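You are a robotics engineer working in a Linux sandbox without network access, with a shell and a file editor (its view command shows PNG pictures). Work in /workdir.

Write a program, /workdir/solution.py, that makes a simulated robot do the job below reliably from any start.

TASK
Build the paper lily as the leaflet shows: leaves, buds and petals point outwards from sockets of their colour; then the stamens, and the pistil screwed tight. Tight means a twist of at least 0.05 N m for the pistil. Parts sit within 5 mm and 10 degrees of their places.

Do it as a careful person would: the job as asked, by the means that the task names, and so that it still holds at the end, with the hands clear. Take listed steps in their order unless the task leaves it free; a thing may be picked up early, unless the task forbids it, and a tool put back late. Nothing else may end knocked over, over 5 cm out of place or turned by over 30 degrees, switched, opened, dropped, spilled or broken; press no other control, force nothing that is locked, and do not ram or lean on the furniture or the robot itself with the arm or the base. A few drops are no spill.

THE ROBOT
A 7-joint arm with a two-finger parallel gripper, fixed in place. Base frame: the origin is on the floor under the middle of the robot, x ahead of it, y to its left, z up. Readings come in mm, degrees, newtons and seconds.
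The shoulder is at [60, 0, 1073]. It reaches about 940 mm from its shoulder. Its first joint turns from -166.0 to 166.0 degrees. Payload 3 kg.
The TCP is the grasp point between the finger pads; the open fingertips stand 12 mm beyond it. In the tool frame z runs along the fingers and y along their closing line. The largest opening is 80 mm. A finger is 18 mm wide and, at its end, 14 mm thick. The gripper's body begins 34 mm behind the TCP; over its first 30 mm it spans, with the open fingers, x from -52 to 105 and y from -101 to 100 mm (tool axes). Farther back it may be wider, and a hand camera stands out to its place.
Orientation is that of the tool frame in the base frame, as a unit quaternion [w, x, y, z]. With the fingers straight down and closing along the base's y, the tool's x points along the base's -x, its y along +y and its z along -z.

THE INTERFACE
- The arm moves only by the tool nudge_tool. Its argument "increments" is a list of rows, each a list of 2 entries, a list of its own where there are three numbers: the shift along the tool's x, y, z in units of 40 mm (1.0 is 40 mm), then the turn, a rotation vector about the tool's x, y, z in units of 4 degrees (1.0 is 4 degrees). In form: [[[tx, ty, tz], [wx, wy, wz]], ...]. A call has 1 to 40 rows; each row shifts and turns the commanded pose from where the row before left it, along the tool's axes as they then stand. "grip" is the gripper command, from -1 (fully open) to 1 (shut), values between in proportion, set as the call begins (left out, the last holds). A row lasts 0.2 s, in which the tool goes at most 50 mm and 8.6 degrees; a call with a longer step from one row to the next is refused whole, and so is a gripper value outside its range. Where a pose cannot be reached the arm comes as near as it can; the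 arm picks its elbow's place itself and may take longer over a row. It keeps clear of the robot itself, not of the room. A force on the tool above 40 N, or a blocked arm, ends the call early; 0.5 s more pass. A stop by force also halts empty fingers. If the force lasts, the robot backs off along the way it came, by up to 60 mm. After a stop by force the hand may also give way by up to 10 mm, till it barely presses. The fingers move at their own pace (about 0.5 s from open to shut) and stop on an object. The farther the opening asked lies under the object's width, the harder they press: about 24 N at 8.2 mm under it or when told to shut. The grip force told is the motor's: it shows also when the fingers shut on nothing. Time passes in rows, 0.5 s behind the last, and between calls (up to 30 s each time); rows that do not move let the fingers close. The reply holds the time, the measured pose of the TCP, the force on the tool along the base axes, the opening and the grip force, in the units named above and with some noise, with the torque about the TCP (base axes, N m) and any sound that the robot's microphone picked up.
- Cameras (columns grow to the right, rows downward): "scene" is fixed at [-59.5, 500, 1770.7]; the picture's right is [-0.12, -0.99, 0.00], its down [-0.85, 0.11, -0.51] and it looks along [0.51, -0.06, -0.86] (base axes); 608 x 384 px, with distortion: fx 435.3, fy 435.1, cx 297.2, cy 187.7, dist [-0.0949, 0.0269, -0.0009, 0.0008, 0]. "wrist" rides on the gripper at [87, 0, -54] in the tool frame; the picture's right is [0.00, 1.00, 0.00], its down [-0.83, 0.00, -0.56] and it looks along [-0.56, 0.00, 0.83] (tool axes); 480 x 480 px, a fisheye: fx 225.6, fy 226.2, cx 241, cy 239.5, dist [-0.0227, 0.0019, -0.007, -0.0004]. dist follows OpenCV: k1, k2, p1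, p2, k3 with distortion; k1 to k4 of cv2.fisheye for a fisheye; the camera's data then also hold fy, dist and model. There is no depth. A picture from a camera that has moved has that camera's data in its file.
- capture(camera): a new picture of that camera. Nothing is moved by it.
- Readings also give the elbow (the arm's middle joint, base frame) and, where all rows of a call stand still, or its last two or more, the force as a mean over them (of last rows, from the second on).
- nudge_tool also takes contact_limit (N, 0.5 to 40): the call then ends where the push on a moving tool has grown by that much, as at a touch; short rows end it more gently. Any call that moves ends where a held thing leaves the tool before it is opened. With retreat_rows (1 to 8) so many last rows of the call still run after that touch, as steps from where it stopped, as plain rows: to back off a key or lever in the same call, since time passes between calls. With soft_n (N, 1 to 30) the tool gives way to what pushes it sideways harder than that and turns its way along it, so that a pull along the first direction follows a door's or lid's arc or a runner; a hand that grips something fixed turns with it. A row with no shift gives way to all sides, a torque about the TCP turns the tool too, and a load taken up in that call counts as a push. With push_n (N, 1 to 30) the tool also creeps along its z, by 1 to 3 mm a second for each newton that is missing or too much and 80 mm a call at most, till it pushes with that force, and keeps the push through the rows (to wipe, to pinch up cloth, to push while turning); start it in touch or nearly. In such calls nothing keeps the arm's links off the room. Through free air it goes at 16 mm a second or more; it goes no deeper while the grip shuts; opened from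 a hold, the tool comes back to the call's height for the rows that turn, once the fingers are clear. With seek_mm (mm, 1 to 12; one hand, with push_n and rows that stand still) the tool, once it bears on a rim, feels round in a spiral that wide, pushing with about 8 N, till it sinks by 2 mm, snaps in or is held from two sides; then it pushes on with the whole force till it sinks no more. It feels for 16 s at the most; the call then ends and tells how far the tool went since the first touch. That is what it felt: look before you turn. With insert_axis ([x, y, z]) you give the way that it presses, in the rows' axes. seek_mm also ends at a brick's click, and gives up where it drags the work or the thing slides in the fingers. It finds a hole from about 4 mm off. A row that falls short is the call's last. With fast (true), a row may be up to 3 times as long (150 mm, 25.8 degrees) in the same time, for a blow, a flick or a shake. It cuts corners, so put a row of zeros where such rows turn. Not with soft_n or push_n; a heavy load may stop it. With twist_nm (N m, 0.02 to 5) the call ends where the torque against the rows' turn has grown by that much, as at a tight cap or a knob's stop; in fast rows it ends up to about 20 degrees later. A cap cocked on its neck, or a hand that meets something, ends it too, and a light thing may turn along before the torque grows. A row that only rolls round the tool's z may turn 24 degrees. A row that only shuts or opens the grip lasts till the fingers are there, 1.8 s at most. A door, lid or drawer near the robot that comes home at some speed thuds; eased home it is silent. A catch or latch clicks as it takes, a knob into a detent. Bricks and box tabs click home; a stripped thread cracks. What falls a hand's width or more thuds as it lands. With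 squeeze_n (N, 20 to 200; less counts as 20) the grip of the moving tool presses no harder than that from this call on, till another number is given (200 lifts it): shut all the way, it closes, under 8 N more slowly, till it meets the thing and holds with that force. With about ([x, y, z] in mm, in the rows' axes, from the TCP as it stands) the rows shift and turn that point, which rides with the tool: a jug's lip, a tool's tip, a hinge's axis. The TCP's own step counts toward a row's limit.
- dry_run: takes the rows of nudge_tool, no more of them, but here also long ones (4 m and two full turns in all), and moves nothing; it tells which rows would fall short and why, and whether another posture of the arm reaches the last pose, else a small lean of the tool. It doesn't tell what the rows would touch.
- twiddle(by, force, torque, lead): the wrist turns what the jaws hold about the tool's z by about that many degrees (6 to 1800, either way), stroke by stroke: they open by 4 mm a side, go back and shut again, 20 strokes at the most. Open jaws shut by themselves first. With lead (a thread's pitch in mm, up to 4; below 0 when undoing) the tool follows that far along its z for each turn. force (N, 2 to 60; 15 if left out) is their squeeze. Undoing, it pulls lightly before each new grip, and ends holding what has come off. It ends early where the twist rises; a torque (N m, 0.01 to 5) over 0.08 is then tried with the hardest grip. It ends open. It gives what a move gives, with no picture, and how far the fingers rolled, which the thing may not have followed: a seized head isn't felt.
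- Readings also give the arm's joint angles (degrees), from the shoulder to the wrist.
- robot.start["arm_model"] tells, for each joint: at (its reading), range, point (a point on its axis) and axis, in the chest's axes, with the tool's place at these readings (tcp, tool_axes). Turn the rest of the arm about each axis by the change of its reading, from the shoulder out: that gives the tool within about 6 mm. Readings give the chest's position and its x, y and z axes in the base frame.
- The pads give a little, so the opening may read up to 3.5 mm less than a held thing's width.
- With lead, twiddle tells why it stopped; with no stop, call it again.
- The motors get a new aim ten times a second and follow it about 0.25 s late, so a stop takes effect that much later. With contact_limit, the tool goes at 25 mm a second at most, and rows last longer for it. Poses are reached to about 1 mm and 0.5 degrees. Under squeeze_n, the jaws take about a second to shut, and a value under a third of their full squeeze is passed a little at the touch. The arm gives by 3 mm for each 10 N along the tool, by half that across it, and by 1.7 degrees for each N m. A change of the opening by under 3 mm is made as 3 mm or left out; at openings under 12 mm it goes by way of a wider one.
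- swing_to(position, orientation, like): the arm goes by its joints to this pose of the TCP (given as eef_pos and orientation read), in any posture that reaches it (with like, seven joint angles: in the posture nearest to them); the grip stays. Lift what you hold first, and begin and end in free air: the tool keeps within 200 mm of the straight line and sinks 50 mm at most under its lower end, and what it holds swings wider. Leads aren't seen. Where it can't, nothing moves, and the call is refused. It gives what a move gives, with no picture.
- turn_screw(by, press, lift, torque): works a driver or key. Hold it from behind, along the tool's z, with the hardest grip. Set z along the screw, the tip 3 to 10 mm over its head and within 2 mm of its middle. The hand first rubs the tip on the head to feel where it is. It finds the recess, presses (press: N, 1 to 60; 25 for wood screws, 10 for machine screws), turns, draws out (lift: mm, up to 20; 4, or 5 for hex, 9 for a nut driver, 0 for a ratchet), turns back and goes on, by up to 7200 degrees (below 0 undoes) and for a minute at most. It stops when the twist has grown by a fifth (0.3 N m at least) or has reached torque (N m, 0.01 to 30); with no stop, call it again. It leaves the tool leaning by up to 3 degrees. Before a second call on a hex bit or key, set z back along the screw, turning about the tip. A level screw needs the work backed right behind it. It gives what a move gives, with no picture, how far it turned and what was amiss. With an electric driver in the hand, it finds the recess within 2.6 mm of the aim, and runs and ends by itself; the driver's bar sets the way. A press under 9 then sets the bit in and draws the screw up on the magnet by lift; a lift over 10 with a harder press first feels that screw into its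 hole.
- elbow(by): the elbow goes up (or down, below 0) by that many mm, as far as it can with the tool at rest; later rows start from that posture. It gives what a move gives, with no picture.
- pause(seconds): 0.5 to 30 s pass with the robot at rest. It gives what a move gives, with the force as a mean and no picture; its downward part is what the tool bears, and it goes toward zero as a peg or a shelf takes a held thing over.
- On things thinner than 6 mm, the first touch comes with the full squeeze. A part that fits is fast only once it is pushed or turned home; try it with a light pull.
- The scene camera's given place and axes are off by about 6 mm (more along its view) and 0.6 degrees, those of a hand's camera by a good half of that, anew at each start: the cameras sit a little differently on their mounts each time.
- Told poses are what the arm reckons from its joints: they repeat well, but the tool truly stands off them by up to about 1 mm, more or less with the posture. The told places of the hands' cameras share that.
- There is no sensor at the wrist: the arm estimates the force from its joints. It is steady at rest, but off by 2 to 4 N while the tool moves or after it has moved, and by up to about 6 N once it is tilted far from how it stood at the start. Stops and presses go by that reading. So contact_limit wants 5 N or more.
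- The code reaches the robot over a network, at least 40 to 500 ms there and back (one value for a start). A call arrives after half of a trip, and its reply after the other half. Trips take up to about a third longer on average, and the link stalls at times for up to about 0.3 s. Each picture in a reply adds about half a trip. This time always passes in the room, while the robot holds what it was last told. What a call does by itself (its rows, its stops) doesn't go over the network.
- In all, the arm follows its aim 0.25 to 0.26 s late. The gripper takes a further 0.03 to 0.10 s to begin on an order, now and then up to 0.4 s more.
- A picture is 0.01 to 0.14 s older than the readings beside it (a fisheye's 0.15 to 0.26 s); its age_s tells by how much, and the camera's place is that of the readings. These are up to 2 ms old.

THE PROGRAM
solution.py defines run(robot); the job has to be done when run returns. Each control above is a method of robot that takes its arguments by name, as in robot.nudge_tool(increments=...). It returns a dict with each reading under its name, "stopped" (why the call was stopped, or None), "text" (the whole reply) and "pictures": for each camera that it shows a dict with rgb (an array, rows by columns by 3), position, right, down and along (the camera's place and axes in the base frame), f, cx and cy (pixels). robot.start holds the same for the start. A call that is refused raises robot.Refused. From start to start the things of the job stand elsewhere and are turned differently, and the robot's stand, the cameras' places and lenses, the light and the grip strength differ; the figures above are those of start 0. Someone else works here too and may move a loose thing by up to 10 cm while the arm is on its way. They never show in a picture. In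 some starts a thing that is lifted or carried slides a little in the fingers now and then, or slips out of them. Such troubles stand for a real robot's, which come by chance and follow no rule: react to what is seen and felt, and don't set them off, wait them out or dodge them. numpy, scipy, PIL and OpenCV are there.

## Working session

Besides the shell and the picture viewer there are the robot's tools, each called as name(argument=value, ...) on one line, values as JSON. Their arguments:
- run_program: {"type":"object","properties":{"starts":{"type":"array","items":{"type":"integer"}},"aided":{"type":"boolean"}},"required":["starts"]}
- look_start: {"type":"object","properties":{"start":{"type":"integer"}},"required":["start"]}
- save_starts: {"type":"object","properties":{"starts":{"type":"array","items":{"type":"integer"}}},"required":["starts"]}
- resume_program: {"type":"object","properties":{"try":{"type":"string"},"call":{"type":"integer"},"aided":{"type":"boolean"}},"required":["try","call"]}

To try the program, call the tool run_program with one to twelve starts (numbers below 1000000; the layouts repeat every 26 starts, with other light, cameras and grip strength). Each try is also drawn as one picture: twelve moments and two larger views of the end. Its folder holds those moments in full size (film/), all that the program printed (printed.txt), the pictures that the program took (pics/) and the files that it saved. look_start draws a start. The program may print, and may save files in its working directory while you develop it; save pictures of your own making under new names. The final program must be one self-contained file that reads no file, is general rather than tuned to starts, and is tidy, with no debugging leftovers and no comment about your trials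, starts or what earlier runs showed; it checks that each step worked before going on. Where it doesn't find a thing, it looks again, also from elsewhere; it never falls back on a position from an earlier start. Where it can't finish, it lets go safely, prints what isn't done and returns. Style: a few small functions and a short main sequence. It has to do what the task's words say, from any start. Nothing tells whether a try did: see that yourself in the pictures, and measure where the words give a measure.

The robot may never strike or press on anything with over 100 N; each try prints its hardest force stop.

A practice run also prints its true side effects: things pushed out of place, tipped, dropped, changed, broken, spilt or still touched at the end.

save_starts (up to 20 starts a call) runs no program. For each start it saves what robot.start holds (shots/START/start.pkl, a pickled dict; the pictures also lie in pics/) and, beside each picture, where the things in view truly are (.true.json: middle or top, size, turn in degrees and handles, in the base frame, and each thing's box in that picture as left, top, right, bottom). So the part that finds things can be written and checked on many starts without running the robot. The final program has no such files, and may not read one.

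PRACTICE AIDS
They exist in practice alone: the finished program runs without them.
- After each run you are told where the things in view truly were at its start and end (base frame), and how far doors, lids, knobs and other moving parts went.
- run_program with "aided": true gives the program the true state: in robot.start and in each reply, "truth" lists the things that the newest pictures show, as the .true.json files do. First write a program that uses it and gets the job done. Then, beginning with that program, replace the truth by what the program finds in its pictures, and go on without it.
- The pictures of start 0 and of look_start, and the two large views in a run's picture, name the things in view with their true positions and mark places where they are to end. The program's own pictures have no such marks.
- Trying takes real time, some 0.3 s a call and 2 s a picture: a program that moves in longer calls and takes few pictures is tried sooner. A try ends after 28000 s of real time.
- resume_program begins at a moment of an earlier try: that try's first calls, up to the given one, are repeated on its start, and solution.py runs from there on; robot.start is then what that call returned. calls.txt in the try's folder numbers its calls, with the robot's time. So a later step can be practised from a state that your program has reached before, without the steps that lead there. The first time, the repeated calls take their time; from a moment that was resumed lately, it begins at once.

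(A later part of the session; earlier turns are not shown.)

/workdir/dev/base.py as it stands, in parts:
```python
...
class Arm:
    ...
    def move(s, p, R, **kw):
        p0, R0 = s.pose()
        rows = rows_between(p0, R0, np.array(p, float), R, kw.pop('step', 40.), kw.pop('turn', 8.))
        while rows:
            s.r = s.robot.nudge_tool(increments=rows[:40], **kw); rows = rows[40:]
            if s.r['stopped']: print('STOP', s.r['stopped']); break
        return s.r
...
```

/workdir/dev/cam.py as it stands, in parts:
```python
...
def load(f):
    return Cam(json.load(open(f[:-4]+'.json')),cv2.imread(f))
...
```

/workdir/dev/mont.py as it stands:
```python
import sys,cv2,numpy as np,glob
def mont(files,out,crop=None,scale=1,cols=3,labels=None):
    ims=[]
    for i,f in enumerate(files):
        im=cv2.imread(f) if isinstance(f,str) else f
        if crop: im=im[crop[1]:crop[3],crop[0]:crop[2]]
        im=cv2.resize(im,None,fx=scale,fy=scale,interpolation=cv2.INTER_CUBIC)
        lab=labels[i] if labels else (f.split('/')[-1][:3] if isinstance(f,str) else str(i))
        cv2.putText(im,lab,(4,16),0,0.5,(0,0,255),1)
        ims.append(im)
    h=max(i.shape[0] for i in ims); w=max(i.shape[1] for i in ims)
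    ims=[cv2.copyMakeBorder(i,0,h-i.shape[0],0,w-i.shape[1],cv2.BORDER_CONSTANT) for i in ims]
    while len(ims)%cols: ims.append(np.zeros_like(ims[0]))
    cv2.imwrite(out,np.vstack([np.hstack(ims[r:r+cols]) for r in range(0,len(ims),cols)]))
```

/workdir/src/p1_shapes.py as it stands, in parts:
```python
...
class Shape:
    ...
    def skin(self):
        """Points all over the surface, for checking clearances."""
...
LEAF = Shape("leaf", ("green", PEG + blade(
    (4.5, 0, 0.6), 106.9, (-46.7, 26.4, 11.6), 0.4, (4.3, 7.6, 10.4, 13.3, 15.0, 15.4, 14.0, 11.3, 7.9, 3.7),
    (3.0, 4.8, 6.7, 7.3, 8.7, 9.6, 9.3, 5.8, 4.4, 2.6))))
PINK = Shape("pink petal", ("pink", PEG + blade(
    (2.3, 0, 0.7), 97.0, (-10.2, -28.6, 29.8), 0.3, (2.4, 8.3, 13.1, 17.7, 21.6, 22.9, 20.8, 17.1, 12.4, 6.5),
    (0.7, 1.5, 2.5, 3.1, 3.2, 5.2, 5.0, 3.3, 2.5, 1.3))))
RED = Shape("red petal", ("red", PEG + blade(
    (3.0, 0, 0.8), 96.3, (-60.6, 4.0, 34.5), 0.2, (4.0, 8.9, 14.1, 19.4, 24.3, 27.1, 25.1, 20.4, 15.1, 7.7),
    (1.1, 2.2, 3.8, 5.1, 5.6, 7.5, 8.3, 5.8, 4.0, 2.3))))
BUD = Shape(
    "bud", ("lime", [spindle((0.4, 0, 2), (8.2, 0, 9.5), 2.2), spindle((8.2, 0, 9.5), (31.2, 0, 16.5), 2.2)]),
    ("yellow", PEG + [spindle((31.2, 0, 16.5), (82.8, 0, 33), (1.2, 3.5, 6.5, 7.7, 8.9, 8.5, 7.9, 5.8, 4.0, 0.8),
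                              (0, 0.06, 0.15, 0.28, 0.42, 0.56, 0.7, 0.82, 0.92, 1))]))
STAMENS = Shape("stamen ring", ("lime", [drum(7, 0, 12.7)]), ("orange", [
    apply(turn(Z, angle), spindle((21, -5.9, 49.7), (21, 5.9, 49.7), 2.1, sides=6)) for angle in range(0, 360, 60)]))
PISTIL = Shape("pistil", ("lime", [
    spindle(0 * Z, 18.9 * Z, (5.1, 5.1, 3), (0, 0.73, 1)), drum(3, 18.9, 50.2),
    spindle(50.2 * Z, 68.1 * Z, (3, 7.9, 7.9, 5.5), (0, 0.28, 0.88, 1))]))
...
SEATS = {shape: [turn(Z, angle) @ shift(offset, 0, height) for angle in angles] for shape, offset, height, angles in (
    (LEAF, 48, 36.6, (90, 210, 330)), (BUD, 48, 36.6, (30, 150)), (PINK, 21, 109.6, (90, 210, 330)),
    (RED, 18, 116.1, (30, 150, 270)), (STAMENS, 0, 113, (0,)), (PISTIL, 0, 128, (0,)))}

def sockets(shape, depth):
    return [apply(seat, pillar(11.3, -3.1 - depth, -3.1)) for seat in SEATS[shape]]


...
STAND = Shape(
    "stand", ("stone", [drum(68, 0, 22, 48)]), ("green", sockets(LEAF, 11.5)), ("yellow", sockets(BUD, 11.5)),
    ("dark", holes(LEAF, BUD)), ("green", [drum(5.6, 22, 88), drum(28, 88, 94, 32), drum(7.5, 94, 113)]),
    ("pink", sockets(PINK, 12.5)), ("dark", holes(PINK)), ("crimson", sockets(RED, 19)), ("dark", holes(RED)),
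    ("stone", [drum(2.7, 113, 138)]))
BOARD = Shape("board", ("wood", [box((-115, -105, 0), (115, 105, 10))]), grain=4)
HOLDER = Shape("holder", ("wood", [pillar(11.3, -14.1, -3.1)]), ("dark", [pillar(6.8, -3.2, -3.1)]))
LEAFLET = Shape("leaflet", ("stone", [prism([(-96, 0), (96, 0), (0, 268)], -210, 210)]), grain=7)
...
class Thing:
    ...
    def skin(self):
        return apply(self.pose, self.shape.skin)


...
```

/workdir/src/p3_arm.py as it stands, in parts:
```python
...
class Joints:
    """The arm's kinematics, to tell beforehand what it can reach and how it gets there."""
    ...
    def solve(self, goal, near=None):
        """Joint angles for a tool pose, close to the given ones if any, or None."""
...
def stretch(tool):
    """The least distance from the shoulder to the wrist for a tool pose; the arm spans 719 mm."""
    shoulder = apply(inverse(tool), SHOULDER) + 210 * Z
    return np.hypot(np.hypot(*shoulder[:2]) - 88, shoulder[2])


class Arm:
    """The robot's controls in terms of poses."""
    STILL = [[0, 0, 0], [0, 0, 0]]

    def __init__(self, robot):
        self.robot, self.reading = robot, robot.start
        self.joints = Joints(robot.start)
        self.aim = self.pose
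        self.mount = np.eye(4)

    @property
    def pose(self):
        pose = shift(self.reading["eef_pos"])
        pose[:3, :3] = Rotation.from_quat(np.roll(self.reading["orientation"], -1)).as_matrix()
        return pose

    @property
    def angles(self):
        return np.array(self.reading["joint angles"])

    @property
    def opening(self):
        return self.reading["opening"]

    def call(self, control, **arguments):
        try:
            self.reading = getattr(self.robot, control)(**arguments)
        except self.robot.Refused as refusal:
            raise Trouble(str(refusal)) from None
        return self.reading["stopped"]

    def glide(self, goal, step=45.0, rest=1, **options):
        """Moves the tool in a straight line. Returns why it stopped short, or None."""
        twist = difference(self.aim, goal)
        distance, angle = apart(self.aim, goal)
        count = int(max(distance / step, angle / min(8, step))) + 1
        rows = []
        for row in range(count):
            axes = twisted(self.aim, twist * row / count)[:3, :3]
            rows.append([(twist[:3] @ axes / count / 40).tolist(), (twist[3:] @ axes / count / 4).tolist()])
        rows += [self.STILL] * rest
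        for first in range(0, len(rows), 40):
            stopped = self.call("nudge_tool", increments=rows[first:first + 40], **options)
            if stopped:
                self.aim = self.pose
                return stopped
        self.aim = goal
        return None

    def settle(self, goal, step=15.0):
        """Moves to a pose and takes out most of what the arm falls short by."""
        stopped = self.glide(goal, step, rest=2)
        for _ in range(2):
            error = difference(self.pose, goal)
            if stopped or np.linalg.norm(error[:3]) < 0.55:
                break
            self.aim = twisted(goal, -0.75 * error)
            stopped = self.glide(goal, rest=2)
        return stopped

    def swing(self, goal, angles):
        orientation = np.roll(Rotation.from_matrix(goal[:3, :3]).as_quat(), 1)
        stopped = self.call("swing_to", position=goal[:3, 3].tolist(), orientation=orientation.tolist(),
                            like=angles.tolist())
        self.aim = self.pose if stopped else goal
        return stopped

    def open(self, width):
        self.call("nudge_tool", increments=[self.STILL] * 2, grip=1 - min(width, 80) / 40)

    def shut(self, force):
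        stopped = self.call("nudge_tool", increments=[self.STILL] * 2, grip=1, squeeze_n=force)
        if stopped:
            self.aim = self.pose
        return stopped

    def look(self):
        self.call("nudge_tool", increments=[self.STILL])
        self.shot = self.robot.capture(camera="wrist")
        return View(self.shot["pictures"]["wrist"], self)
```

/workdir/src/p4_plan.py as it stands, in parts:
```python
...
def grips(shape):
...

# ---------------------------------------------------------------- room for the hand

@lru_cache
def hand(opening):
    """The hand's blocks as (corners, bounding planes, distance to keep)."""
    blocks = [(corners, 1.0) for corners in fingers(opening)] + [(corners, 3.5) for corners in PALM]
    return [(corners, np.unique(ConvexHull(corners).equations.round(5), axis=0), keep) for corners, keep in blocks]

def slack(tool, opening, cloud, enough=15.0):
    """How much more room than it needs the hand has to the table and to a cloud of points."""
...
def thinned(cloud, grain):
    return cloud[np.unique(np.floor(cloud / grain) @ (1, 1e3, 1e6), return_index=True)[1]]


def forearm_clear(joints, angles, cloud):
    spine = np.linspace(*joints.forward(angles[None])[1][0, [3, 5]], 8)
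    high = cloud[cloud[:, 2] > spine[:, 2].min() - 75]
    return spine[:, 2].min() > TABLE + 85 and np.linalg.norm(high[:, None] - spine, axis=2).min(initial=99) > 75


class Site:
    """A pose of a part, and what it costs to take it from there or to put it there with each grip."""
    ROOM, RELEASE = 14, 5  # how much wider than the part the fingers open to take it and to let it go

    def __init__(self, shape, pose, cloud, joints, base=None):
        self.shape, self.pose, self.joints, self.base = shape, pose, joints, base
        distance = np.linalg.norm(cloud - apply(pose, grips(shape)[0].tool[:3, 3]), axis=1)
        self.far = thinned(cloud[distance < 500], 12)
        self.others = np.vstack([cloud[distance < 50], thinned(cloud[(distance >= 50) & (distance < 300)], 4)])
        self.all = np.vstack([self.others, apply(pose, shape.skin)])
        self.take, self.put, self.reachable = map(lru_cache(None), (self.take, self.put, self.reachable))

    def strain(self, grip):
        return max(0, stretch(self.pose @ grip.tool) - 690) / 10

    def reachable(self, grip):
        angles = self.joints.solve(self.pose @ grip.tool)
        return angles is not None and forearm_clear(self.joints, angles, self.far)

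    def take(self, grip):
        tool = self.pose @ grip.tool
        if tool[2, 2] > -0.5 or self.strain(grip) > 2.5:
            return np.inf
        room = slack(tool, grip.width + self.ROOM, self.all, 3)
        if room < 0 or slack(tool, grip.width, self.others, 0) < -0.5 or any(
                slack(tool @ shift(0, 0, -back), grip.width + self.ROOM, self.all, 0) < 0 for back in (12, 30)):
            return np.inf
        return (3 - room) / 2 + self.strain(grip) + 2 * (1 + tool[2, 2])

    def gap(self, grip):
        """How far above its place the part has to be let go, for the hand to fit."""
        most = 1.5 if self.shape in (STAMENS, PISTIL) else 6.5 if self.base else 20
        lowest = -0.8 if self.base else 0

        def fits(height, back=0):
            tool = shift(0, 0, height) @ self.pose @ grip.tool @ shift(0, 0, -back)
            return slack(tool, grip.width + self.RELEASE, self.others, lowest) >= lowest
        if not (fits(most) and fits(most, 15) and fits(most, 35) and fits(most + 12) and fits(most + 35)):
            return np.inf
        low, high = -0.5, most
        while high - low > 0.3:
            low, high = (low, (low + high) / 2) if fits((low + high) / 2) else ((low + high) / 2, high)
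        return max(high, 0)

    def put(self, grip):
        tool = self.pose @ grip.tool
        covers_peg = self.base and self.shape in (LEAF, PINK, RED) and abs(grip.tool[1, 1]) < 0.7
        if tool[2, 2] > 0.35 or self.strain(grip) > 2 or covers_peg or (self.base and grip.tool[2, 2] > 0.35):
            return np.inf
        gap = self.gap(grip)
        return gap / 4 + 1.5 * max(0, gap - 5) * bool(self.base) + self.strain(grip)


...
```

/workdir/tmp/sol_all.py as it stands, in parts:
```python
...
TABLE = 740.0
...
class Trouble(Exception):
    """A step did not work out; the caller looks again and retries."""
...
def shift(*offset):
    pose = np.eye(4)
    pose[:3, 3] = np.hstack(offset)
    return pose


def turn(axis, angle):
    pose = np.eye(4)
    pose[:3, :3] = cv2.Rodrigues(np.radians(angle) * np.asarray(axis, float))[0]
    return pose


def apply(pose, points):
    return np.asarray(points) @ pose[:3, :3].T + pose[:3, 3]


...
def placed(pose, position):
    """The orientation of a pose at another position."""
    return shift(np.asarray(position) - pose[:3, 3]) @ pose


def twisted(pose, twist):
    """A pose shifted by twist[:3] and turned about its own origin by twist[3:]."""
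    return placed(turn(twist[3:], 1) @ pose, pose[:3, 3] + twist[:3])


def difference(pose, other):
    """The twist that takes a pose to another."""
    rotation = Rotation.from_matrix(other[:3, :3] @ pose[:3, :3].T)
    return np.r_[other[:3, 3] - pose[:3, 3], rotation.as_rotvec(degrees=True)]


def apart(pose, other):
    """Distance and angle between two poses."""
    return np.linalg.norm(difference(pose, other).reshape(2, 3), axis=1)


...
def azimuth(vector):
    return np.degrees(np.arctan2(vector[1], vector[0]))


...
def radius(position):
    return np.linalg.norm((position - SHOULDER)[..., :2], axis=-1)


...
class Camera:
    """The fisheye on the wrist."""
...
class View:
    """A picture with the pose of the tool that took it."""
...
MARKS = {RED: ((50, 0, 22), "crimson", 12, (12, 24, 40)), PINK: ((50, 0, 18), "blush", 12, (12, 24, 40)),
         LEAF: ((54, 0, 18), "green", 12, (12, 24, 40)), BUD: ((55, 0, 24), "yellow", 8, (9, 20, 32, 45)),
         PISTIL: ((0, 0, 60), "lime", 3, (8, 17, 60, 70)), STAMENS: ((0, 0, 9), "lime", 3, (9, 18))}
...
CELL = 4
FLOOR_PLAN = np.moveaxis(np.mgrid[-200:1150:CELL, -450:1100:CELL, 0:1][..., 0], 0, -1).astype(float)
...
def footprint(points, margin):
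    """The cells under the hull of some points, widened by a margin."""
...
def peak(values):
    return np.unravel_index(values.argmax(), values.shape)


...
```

```bash
cd /workdir && python3 - <<'E'
s=open('src/p3_arm.py').read()
a=s.index('class Arm:')
s=s[:a]+'''class Arm:
    """The robot's controls in terms of poses."""
    STILL = [[0, 0, 0], [0, 0, 0]]

    def __init__(self, robot):
        self.robot, self.reading = robot, robot.start
        self.joints = Joints(robot.start)
        self.camera = Camera(robot.start["pictures"]["wrist"], self.pose)
        self.aim = self.pose
        self.held = None  # a part, with its pose in the tool frame

    @property
    def pose(self):
        pose = shift(self.reading["eef_pos"])
        pose[:3, :3] = Rotation.from_quat(np.roll(self.reading["orientation"], -1)).as_matrix()
        return pose

    @property
    def angles(self):
        return np.array(self.reading["joint angles"])

    @property
    def opening(self):
        return self.reading["opening"]

    def call(self, control, **arguments):
        try:
            self.reading = getattr(self.robot, control)(**arguments)
        except self.robot.Refused as refusal:
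            raise Trouble(str(refusal)) from None
        if self.reading["stopped"]:
            self.aim = self.pose
        return self.reading["stopped"]

    def glide(self, *goals, step=45.0, rest=0, **options):
        """Moves the tool along straight lines. Returns why it stopped short, or None."""
        rows = []
        for start, goal in zip((self.aim, *goals), goals):
            twist, (distance, angle) = difference(start, goal), apart(start, goal)
            count = int(max(distance / step, angle / min(8, step))) + 1
            for row in range(count):
                axes = twisted(start, twist * row / count)[:3, :3]
                rows.append([(twist[:3] @ axes / count / 40).tolist(), (twist[3:] @ axes / count / 4).tolist()])
        rows += [self.STILL] * rest
        for first in range(0, len(rows), 40):
            if self.call("nudge_tool", increments=rows[first:first + 40], **options):
                return self.reading["stopped"]
        self.aim = goals[-1]
        return None

    def go(self, *goals, **options):
        """A glide through free air, which has to arrive."""
        if self.glide(*goals, **options):
            raise Trouble(self.reading["stopped"])

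    def settle(self, goal, **options):
        """Moves to a pose and takes out most of what the arm falls short by."""
        self.go(goal, step=10, rest=2, **options)
        for _ in range(2):
            error = difference(self.pose, goal)
            if np.linalg.norm(error[:3]) > 0.55:
                self.aim = twisted(goal, -0.75 * error)
                self.go(goal, rest=2, **options)

    def swing(self, goal, angles):
        orientation = np.roll(Rotation.from_matrix(goal[:3, :3]).as_quat(), 1)
        if self.call("swing_to", position=goal[:3, 3].tolist(), orientation=orientation.tolist(), like=angles.tolist()):
            raise Trouble(self.reading["stopped"])
        self.aim = goal

    def open(self, width):
        self.call("nudge_tool", increments=[self.STILL] * 2, grip=1 - min(width, 80) / 40)

    def shut(self, force):
        self.call("nudge_tool", increments=[self.STILL] * 2, grip=1, squeeze_n=force)

    def look(self):
        self.call("nudge_tool", increments=[self.STILL])
        return View(self.camera, self.robot.capture(camera="wrist")["pictures"]["wrist"]["rgb"], self.pose, self.opening)
'''
open('src/p3_arm.py','w').write(s)
E
sed -n 1,12p runs/018_start0/calls.txt; ls runs/018_start0 runs/018_start0/pics | head -40; grep -h "stopped\|left the" -r runs/*/printed.txt | cut -c1-220 | sort | uniq -c | sort -rn | head -12
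```

```text
1 1.0 s nudge_tool
2 6.1 s swing_to
3 7.0 s nudge_tool
4 7.2 s capture
5 9.0 s swing_to
6 9.9 s nudge_tool
7 10.1 s capture
8 12.0 s swing_to
9 12.9 s nudge_tool
10 13.1 s capture
11 15.0 s swing_to
12 15.9 s nudge_tool
runs/018_start0:
calls.txt
film
film.png
pics
printed.txt
solution.py
survey.pkl

runs/018_start0/pics:
000_scene.json
000_scene.png
000_wrist.json
000_wrist.png
005_wrist.json
005_wrist.png
008_wrist.json
008_wrist.png
012_wrist.json
012_wrist.png
015_wrist.json
015_wrist.png
019_wrist.json
019_wrist.png
022_wrist.json
022_wrist.png
026_wrist.json
026_wrist.png
029_wrist.json
029_wrist.png
033_wrist.json
033_wrist.png
037_wrist.json
037_wrist.png
040_wrist.json
040_wrist.png
044_wrist.json
044_wrist.png
047_wrist.json
047_wrist.png
     14   STOP stopped in row 7: the force on the tool changed by as much as was asked; th
      7   STOP stopped in row 5: the force on the tool changed by as much as was asked; th
      4   STOP stopped in row 6: the force on the tool changed by as much as was asked; th
      4   STOP stopped in row 4: the force on the tool changed by as much as was asked; th
      3   STOP stopped in row 15: the force on the tool changed by as much as was asked; the commanded pose now lies on the row's line, as far along as the tool got
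      2 stopped: the twist at the wrist rose to the torque asked for
      1 stopped in row 5: the force on the tool changed by as much as was asked; the commanded pose now lies on the row's line, as far along as the tool got
      1 stopped in row 4: it sank and bears again, or is held from two sides; the commanded pose is now the measured one
      1   STOP stopped in row 9: the force on the tool changed by as much as was asked; the commanded pose now lies on the row's line, as far along as the tool got
      1   STOP stopped in row 4: the held thing left the tool; the commanded pose is now the measured one
      1   STOP stopped in row 4: the force on the tool changed by as much as was asked; the commanded pose now lies on the row's line, as far along as the tool got
      1   STOP stopped in row 4: it sank and bears again, or is held from two sides; the c
```

```bash
cd /workdir && python3 - <<'E'
s=open('src/p3_arm.py').read()
s=s.replace('''        for first in range(0, len(rows), 40):
            if self.call("nudge_tool", increments=rows[first:first + 40], **options):
                return self.reading["stopped"]
''','''        for first in range(0, len(rows), 40):
            stopped = self.call("nudge_tool", increments=rows[first:first + 40], **options)
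            if stopped and "row's line" in stopped:
                self.aim = twisted(start, twist * (difference(start, self.pose)[:3] @ twist[:3]) / distance ** 2)
            if stopped:
                return stopped
''')
s=s.replace("if np.linalg.norm(error[:3]) > 0.55:","if apart(self.pose, goal).max() > 0.55:")
open('src/p3_arm.py','w').write(s)

s=open('src/p4_plan.py').read()
a=s.index('class Site:')
s=s[:a]+'''class Site:
    """A pose of a part, and what it costs to take it from there or to put it there with each grip."""

    def __init__(self, shape, pose, cloud, joints, base=None, cost=0):
        self.shape, self.pose, self.joints, self.base, self.cost = shape, pose, joints, base, cost
        distance = np.linalg.norm(cloud - apply(pose, grips(shape)[0].tool[:3, 3]), axis=1)
        self.far = thinned(cloud[distance < 500], 12)
        self.others = np.vstack([cloud[distance < 50], thinned(cloud[(distance >= 50) & (distance < 300)], 4)])
        self.all = np.vstack([self.others, apply(pose, shape.skin)])
        self.take, self.gap, self.reachable = map(lru_cache(None), (self.take, self.gap, self.reachable))

    def strain(self, grip):
        return max(0, stretch(self.pose @ grip.tool) - 690) / 10

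    def reachable(self, grip):
        """Whether the arm can hold the hand there, and the way from above is free."""
        tool = self.pose @ grip.tool
        if any(slack(shift(0, 0, height) @ tool @ shift(0, 0, -back), grip.width, self.others, 0) < -1
               for height, back in product(range(25, 200, 25), (0, HOVER))):
            return False
        angles = self.joints.solve(tool)
        return angles is not None and forearm_clear(self.joints, angles, self.far)

    def take(self, grip):
        tool = self.pose @ grip.tool
        if tool[2, 2] > -0.5 or self.strain(grip) > 2.5:
            return np.inf
        room = slack(tool, grip.width + ROOM, self.all, 3)
        if room < 0 or slack(tool, grip.width, self.others, 0) < -0.5 or any(
                slack(tool @ shift(0, 0, -back), grip.width + ROOM, self.all, 0) < 0 for back in (12, HOVER)):
            return np.inf
        return (3 - room) / 2 + self.strain(grip) + 2 * (1 + tool[2, 2])

    def gap(self, grip):
        """How far above its place the part has to be let go, for the hand to fit."""
        most = 1.5 if self.shape in (STAMENS, PISTIL) else 7 if self.base else 20
        lowest = -0.8 if self.base else 0

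        def fits(height, back=0):
            tool = shift(0, 0, height) @ self.pose @ grip.tool @ shift(0, 0, -back)
            return slack(tool, grip.width + RELEASE, self.others, lowest) >= lowest
        if not (fits(most) and fits(most, 15) and fits(most, HOVER) and fits(most + 12) and fits(most + 35)):
            return np.inf
        low, high = -0.5, most
        while high - low > 0.3:
            low, high = (low, (low + high) / 2) if fits((low + high) / 2) else ((low + high) / 2, high)
        return max(high, 0)

    def put(self, grip):
        tool = self.pose @ grip.tool
        covers_peg = self.base and self.shape in (LEAF, PINK, RED) and abs(grip.tool[1, 1]) < 0.7
        if tool[2, 2] > 0.35 or self.strain(grip) > 2 or covers_peg or (self.base and grip.tool[2, 2] > 0.35):
            return np.inf
        gap = self.gap(grip)
        return self.cost + gap / 4 + 1.5 * max(0, gap - 5) * bool(self.base) + self.strain(grip)


@dataclass
class Move:
    cost: float = np.inf
    grip: Grip = None
    target: Site = None


def best_move(source, targets, barred=()):
    """The best way to bring a part from one site to any of some others."""
    best = Move()
    for grip in grips(source.shape):
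        if grip.cost < best.cost and grip not in barred and grip.cost + source.take(grip) < best.cost:
            for target in targets:
                cost = grip.cost + source.take(grip) + target.put(grip)
                if cost < best.cost and source.reachable(grip) and target.reachable(grip):
                    best = Move(cost, grip, target)
    return best


def first_move(source, seats, stops, barred=()):
    """The first move of the best way to a seat: straight there, or by a stop where the grip is changed."""
    best = best_move(source, seats, barred)
    for stop in stops:
        if best.cost < REGRIP + 2:
            break
        first = best_move(source, [stop], barred)
        if first.cost + REGRIP < best.cost:
            first.cost += REGRIP + min(best_move(stop, seats).cost, 30)
            best = min(best, first, key=lambda move: move.cost)
    return best
'''
s=s.replace('''# ---------------------------------------------------------------- room for the hand
''','''# ---------------------------------------------------------------- room for the hand

ROOM, RELEASE = 14, 5  # how much wider than a part the fingers open to take it and to let it go
HOVER = 30  # how far back along the fingers the hand pauses before a grip and after it
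REGRIP = 4  # the cost of putting a part down on the way

''')
open('src/p4_plan.py','w').write(s)
E
cat > src/p5_scene.py <<'E'


# ---------------------------------------------------------------- what is known of the table

def grounded(shape, pose):
    """A pose raised or lowered till the shape rests on the table."""
    return shift(0, 0, TABLE - apply(pose, shape.corners)[:, 2].min()) @ pose


class Scene:
    def __init__(self, joints):
        self.joints, self.top, self.stand = joints, None, None
        self.furniture, self.holders, self.loose, self.mounted = [], [], [], []

    def things(self, *without):
        every = [self.stand, *self.furniture, *self.holders, *self.loose, *self.mounted]
        return [thing for thing in every if thing and thing not in without]

    def cloud(self, *without):
        return np.vstack([np.zeros(3)] + [thing.skin for thing in self.things(*without)])

    def missing(self, shape):
        return len(SEATS[shape]) - sum(part.shape is shape for part in self.mounted)

    def vacant(self, pose, part):
        return all(apart(pose, other.pose)[0] > 7 for other in self.loose + self.mounted if other is not part)

    def source(self, part):
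        return Site(part.shape, part.pose, self.cloud(part), self.joints)

    def seats(self, part, shapes=None):
        """The free places on the stand that are meant for a part, or for parts of other shapes."""
        yaws, cloud = range(0, 360, 60) if part.shape in (STAMENS, PISTIL) else [0], self.cloud(part)
        poses = [self.stand.pose @ seat @ turn(Z, yaw)
                 for shape in shapes or [part.shape] for seat in SEATS[shape] for yaw in yaws]
        return [Site(part.shape, pose, cloud, self.joints, self.stand) for pose in poses if self.vacant(pose, part)]

    def spots(self, cloud):
        """A few roomy places on the table, within easy reach and away from the flower."""
        free = self.top & (np.linalg.norm((FLOOR_PLAN - self.stand.pose[:3, 3])[..., :2], axis=-1) > 170)
        cells = np.clip(np.int32((cloud - FLOOR_PLAN[0, 0])[:, :2] / CELL + 0.5), 0, np.subtract(free.shape, 1))
        free[tuple(cells.T)] = False
        merit = np.minimum(ndimage.distance_transform_edt(free) * CELL, 90) - 0.3 * np.maximum(
            abs(radius(FLOOR_PLAN) - 560) - 90, 0) - 200 * ~footprint(FLOOR_PLAN[self.top], -90)
        for _ in range(3):
            spot = FLOOR_PLAN[peak(merit)]
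            merit[footprint(spot[None], 80)] = -np.inf
            yield spot

    def stops(self, part):
        """Places where a part can be put down for a new grip: sockets, and spots on the table."""
        shape, cloud = part.shape, self.cloud(part)
        plan = cKDTree(cloud[cloud[:, 2] > TABLE + 23, :2])
        if shape is BUD:
            yield from self.seats(part, [RED, PINK])
        for holder, yaw in product(self.holders if shape not in (STAMENS, PISTIL) else [], range(0, 360, 90)):
            pose = holder.pose @ turn(Z, yaw)
            if self.vacant(pose, part) and plan.query(apply(pose, shape.corners)[:, :2])[0].min() > 8:
                yield Site(shape, pose, cloud, self.joints, holder, 1)
        plan = cKDTree(cloud[:, :2])
        attitudes = [(turn(Y, RESTING[shape]), 2), (turn(Z, -azimuth(part.pose[:3, 0])) @ placed(part.pose, 0 * Z), 6)]
        for (attitude, cost), spot, yaw in product(attitudes, list(self.spots(cloud)), range(0, 360, 60)):
            pose = grounded(shape, shift(spot) @ turn(Z, yaw) @ attitude @ shift(-shape.middle))
            if plan.query(apply(pose, shape.corners)[:, :2])[0].min() > 12:
                yield Site(shape, pose, cloud, self.joints, cost=cost)
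E
python3 - <<'E'
s=open('/workdir/src/p1_shapes.py').read()
s=s.replace('''

def sockets(''','''
# The pitch with which a part lies on the table, the right way up.
RESTING = {LEAF: 17, PINK: 20, RED: 20, BUD: 27, STAMENS: 0, PISTIL: 0}


def sockets(''',1)
open('/workdir/src/p1_shapes.py','w').write(s)
E
cat > dev/tplan.py <<'E'
from lib import *
SH={s.name:s for s in MARKS}
J=Joints(pickle.load(open('shots/0/start.pkl','rb')))
def desc(g,sh):
    if sh is BUD: e=Rotation.from_matrix((turn(Y,17.7)@g.tool@turn(X,180))[:3,:3]).as_euler('XYZ',degrees=True)
    else: e=Rotation.from_matrix((g.tool@turn(X,180))[:3,:3]).as_euler('XYZ',degrees=True)
    return f'r{e[0]:.0f}l{e[1]:.0f}{"i" if abs(e[2])>90 else "o"}'
def scene_of(n):
    P,lf,bs,st,top,H=pickle.load(open(f'data/f{n}.pkl','rb'))
    S=Scene(J); S.top=top; S.stand=Thing(STAND,st); S.furniture=[Thing(LEAFLET,lf)]+[Thing(BOARD,b) for b in bs]; S.holders=[Thing(HOLDER,h) for h,q in H if q>.27]
    S.loose=[Thing(SH[a],p) for a,p in P]
    for p in S.loose:
        if -8<p.skin[:,2].min()-TABLE<0: p.pose=grounded(p.shape,p.pose)
    return S
if __name__=='__main__':
  for n in [int(a) for a in sys.argv[1:]]:
    t0=time.time(); S=scene_of(n); txt=''
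    for sh in list(SEATS)[:4]:
        txt+=f' |{sh.name[:3]}'
        for p in [p for p in S.loose if p.shape is sh]:
            txt+=' ['
            for k in range(4):
                seats=S.seats(p); m=first_move(S.source(p),seats,S.stops(p))
                if not m.grip: txt+='D r%d'%radius(p.pose[:3,3]); p.pose=seats[0].pose; break
                p.pose=m.target.pose
                txt+=f'{desc(m.grip,sh)}>{"" if m.target in seats else "T" if not m.target.base else m.target.base.shape.name[0].upper()}{m.target.gap(m.grip):.0f} '
                if m.target in seats: break
            txt=txt.strip()+']'; S.loose.remove(p); S.mounted.append(p)
            p.pose=p.pose@turn(Y,4)
    print(n,round(time.time()-t0),txt,flush=True)
E
(./py dev/tplan.py 0 1 2 3 4 5 6 > tmp/a.txt &  ./py dev/tplan.py 7 8 9 10 11 12 > tmp/b.txt; wait); cat tmp/a.txt tmp/b.txt
```

```text
0 60 |lea [r8l18i>0] [r8l18i>0] [r-0l-12o>T0 r8l18i>0] |bud [D r711] [r-90l30o>S0 r-0l0o>0] |pin [r0l24i>5] [r-14l-12i>H0 r-0l12o>5] [r-0l18o>6] |red [r-0l0o>1] [r0l0i>1] [r40l-36i>T0 r30l-18o>T0 r0l0i>1]
1 15 |lea [r8l18i>0] [r8l18i>0] [D r907] |bud [D r516] [r-80l0o>S0 r-0l0o>0] |pin [r0l18i>6] [r0l0i>7] [D r445] |red [r-0l0o>1] [r-0l0o>1] [r30l0o>T7 r0l0i>1]
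2 20 |lea [r0l18i>2] [r0l18i>2] [r0l18i>2] |bud [r-90l15o>S0 r-0l0o>0] [D r515] |pin [r-0l18o>6] [r0l18i>6] [r0l0i>7] |red [r-0l0o>1] [D r889] [r-18l6o>7]
3 65 |lea [r8l18i>0] [r8l18i>0] [r-18l0i>T0 r8l18i>0] |bud [D r675] [r-70l30i>S0 r-0l0o>0] |pin [r-0l18o>6] [r0l18i>6] [r0l-18i>H0 r-0l12o>5] |red [r26l-30i>T1 r-0l0o>1] [r30l-30o>T2 r-0l0o>1] [r30l-18i>T0 r-0l0o>1]
4 37 |lea [r0l18i>2] [r-8l18i>0] [r0l18i>2] |bud [D r513] [r-50l15o>0] |pin [r-0l18o>6] [r-0l6o>6] [r8l-6o>H0 r0l12i>5] |red [r0l6i>1] [D r791] [r60l-18i>T0 r40l-12o>T20 r-0l0o>1]
5 30 |lea [r-8l18i>0] [r8l18i>0] [r8l18i>0] |bud [D r791] [D r448] |pin [r-0l18o>6] [r0l18i>6] [r60l0o>T0 r60l0o>T0 r60l0o>T0 r60l0o>T0] |red [r-22l6o>2] [D r594] [r30l-18o>T0 r-0l0o>1]
6 62 |lea [r8l18i>0] [r-8l18i>0] [r8l18i>0] |bud [r-80l0o>S0 r-0l0o>0] [D r488] |pin [r0l-6i>7] [r-0l18o>6] [r-0l18o>6] |red [r0l0i>1] [r26l0i>T0 r-0l0o>1] [r26l-18o>T0 r-0l0o>1]
7 74 |lea [r-0l-12o>T0 r8l18i>0] [r-8l18i>0] [r-0l-18o>T0 r14l18i>0] |bud [r-80l0o>S0 r-0l0o>0] [r-90l15i>S0 r-0l0o>0] |pin [r0l18i>6] [r-0l-18o>H0 r-0l12o>5] [r0l18i>6] |red [r-0l-18o>5] [D r858] [D r572]
8 78 |lea [r22l18i>0] [r-40l12i>6] [r-75l6o>T0 r-75l6o>T0 r-75l6o>T0 r-75l6o>T0] |bud [r-80l0i>S0 r-0l0o>0] [r130l45i>S0 r-0l0o>0] |pin [r-0l-12o>H0 r-0l12o>5] [r-0l18o>6] [r0l18i>6] |red [r26l0i>T0 r-0l0o>1] [r26l-6o>T0 r-0l0o>1] [r26l0i>T0 r-0l0o>1]
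9 47 |lea [r8l18i>0] [r8l18i>0] [r-14l18i>0] |bud [r-110l15i>S0 r-0l0o>0] [r-80l0i>S0 r-0l0o>0] |pin [D r919] [r0l18i>6] [r8l-12o>H0 r0l12i>5] |red [r0l6i>1] [D r871] [r60l0o>T0 r40l-12o>T20 r-0l0o>1]
10 61 |lea [r8l18i>0] [r-0l-18o>T0 r8l18i>0] [r0l18i>3] |bud [r-70l0o>S0 r-0l0o>0] [r20l0o>0] |pin [r0l18i>6] [r-0l18o>6] [D r927] |red [r-18l0o>7] [r40l-42o>T0 r30l-18o>T0 r0l0i>1] [r26l0o>T0 r-0l0o>1]
11 48 |lea [r8l18i>0] [r8l18i>0] [r8l18i>0] |bud [r-90l30o>S0 r-0l0o>0] [r-90l0o>S0 r-0l0o>0] |pin [r0l18i>6] [r0l18i>6] [r0l12i>6] |red [r30l-18o>T0 r0l0i>1] [r26l0o>T0 r0l0i>1] [r26l-6o>T0 r-0l0o>1]
12 46 |lea [r8l18i>0] [r-8l18i>0] [r8l18i>0] |bud [D r497] [r-20l0o>0] |pin [r0l18i>6] [r0l12i>6] [r-8l-6o>H0 r-0l12o>5] |red [D r395] [r40l-18i>T18 r0l0i>1] [r40l-24o>T16 r0l0i>1]
```

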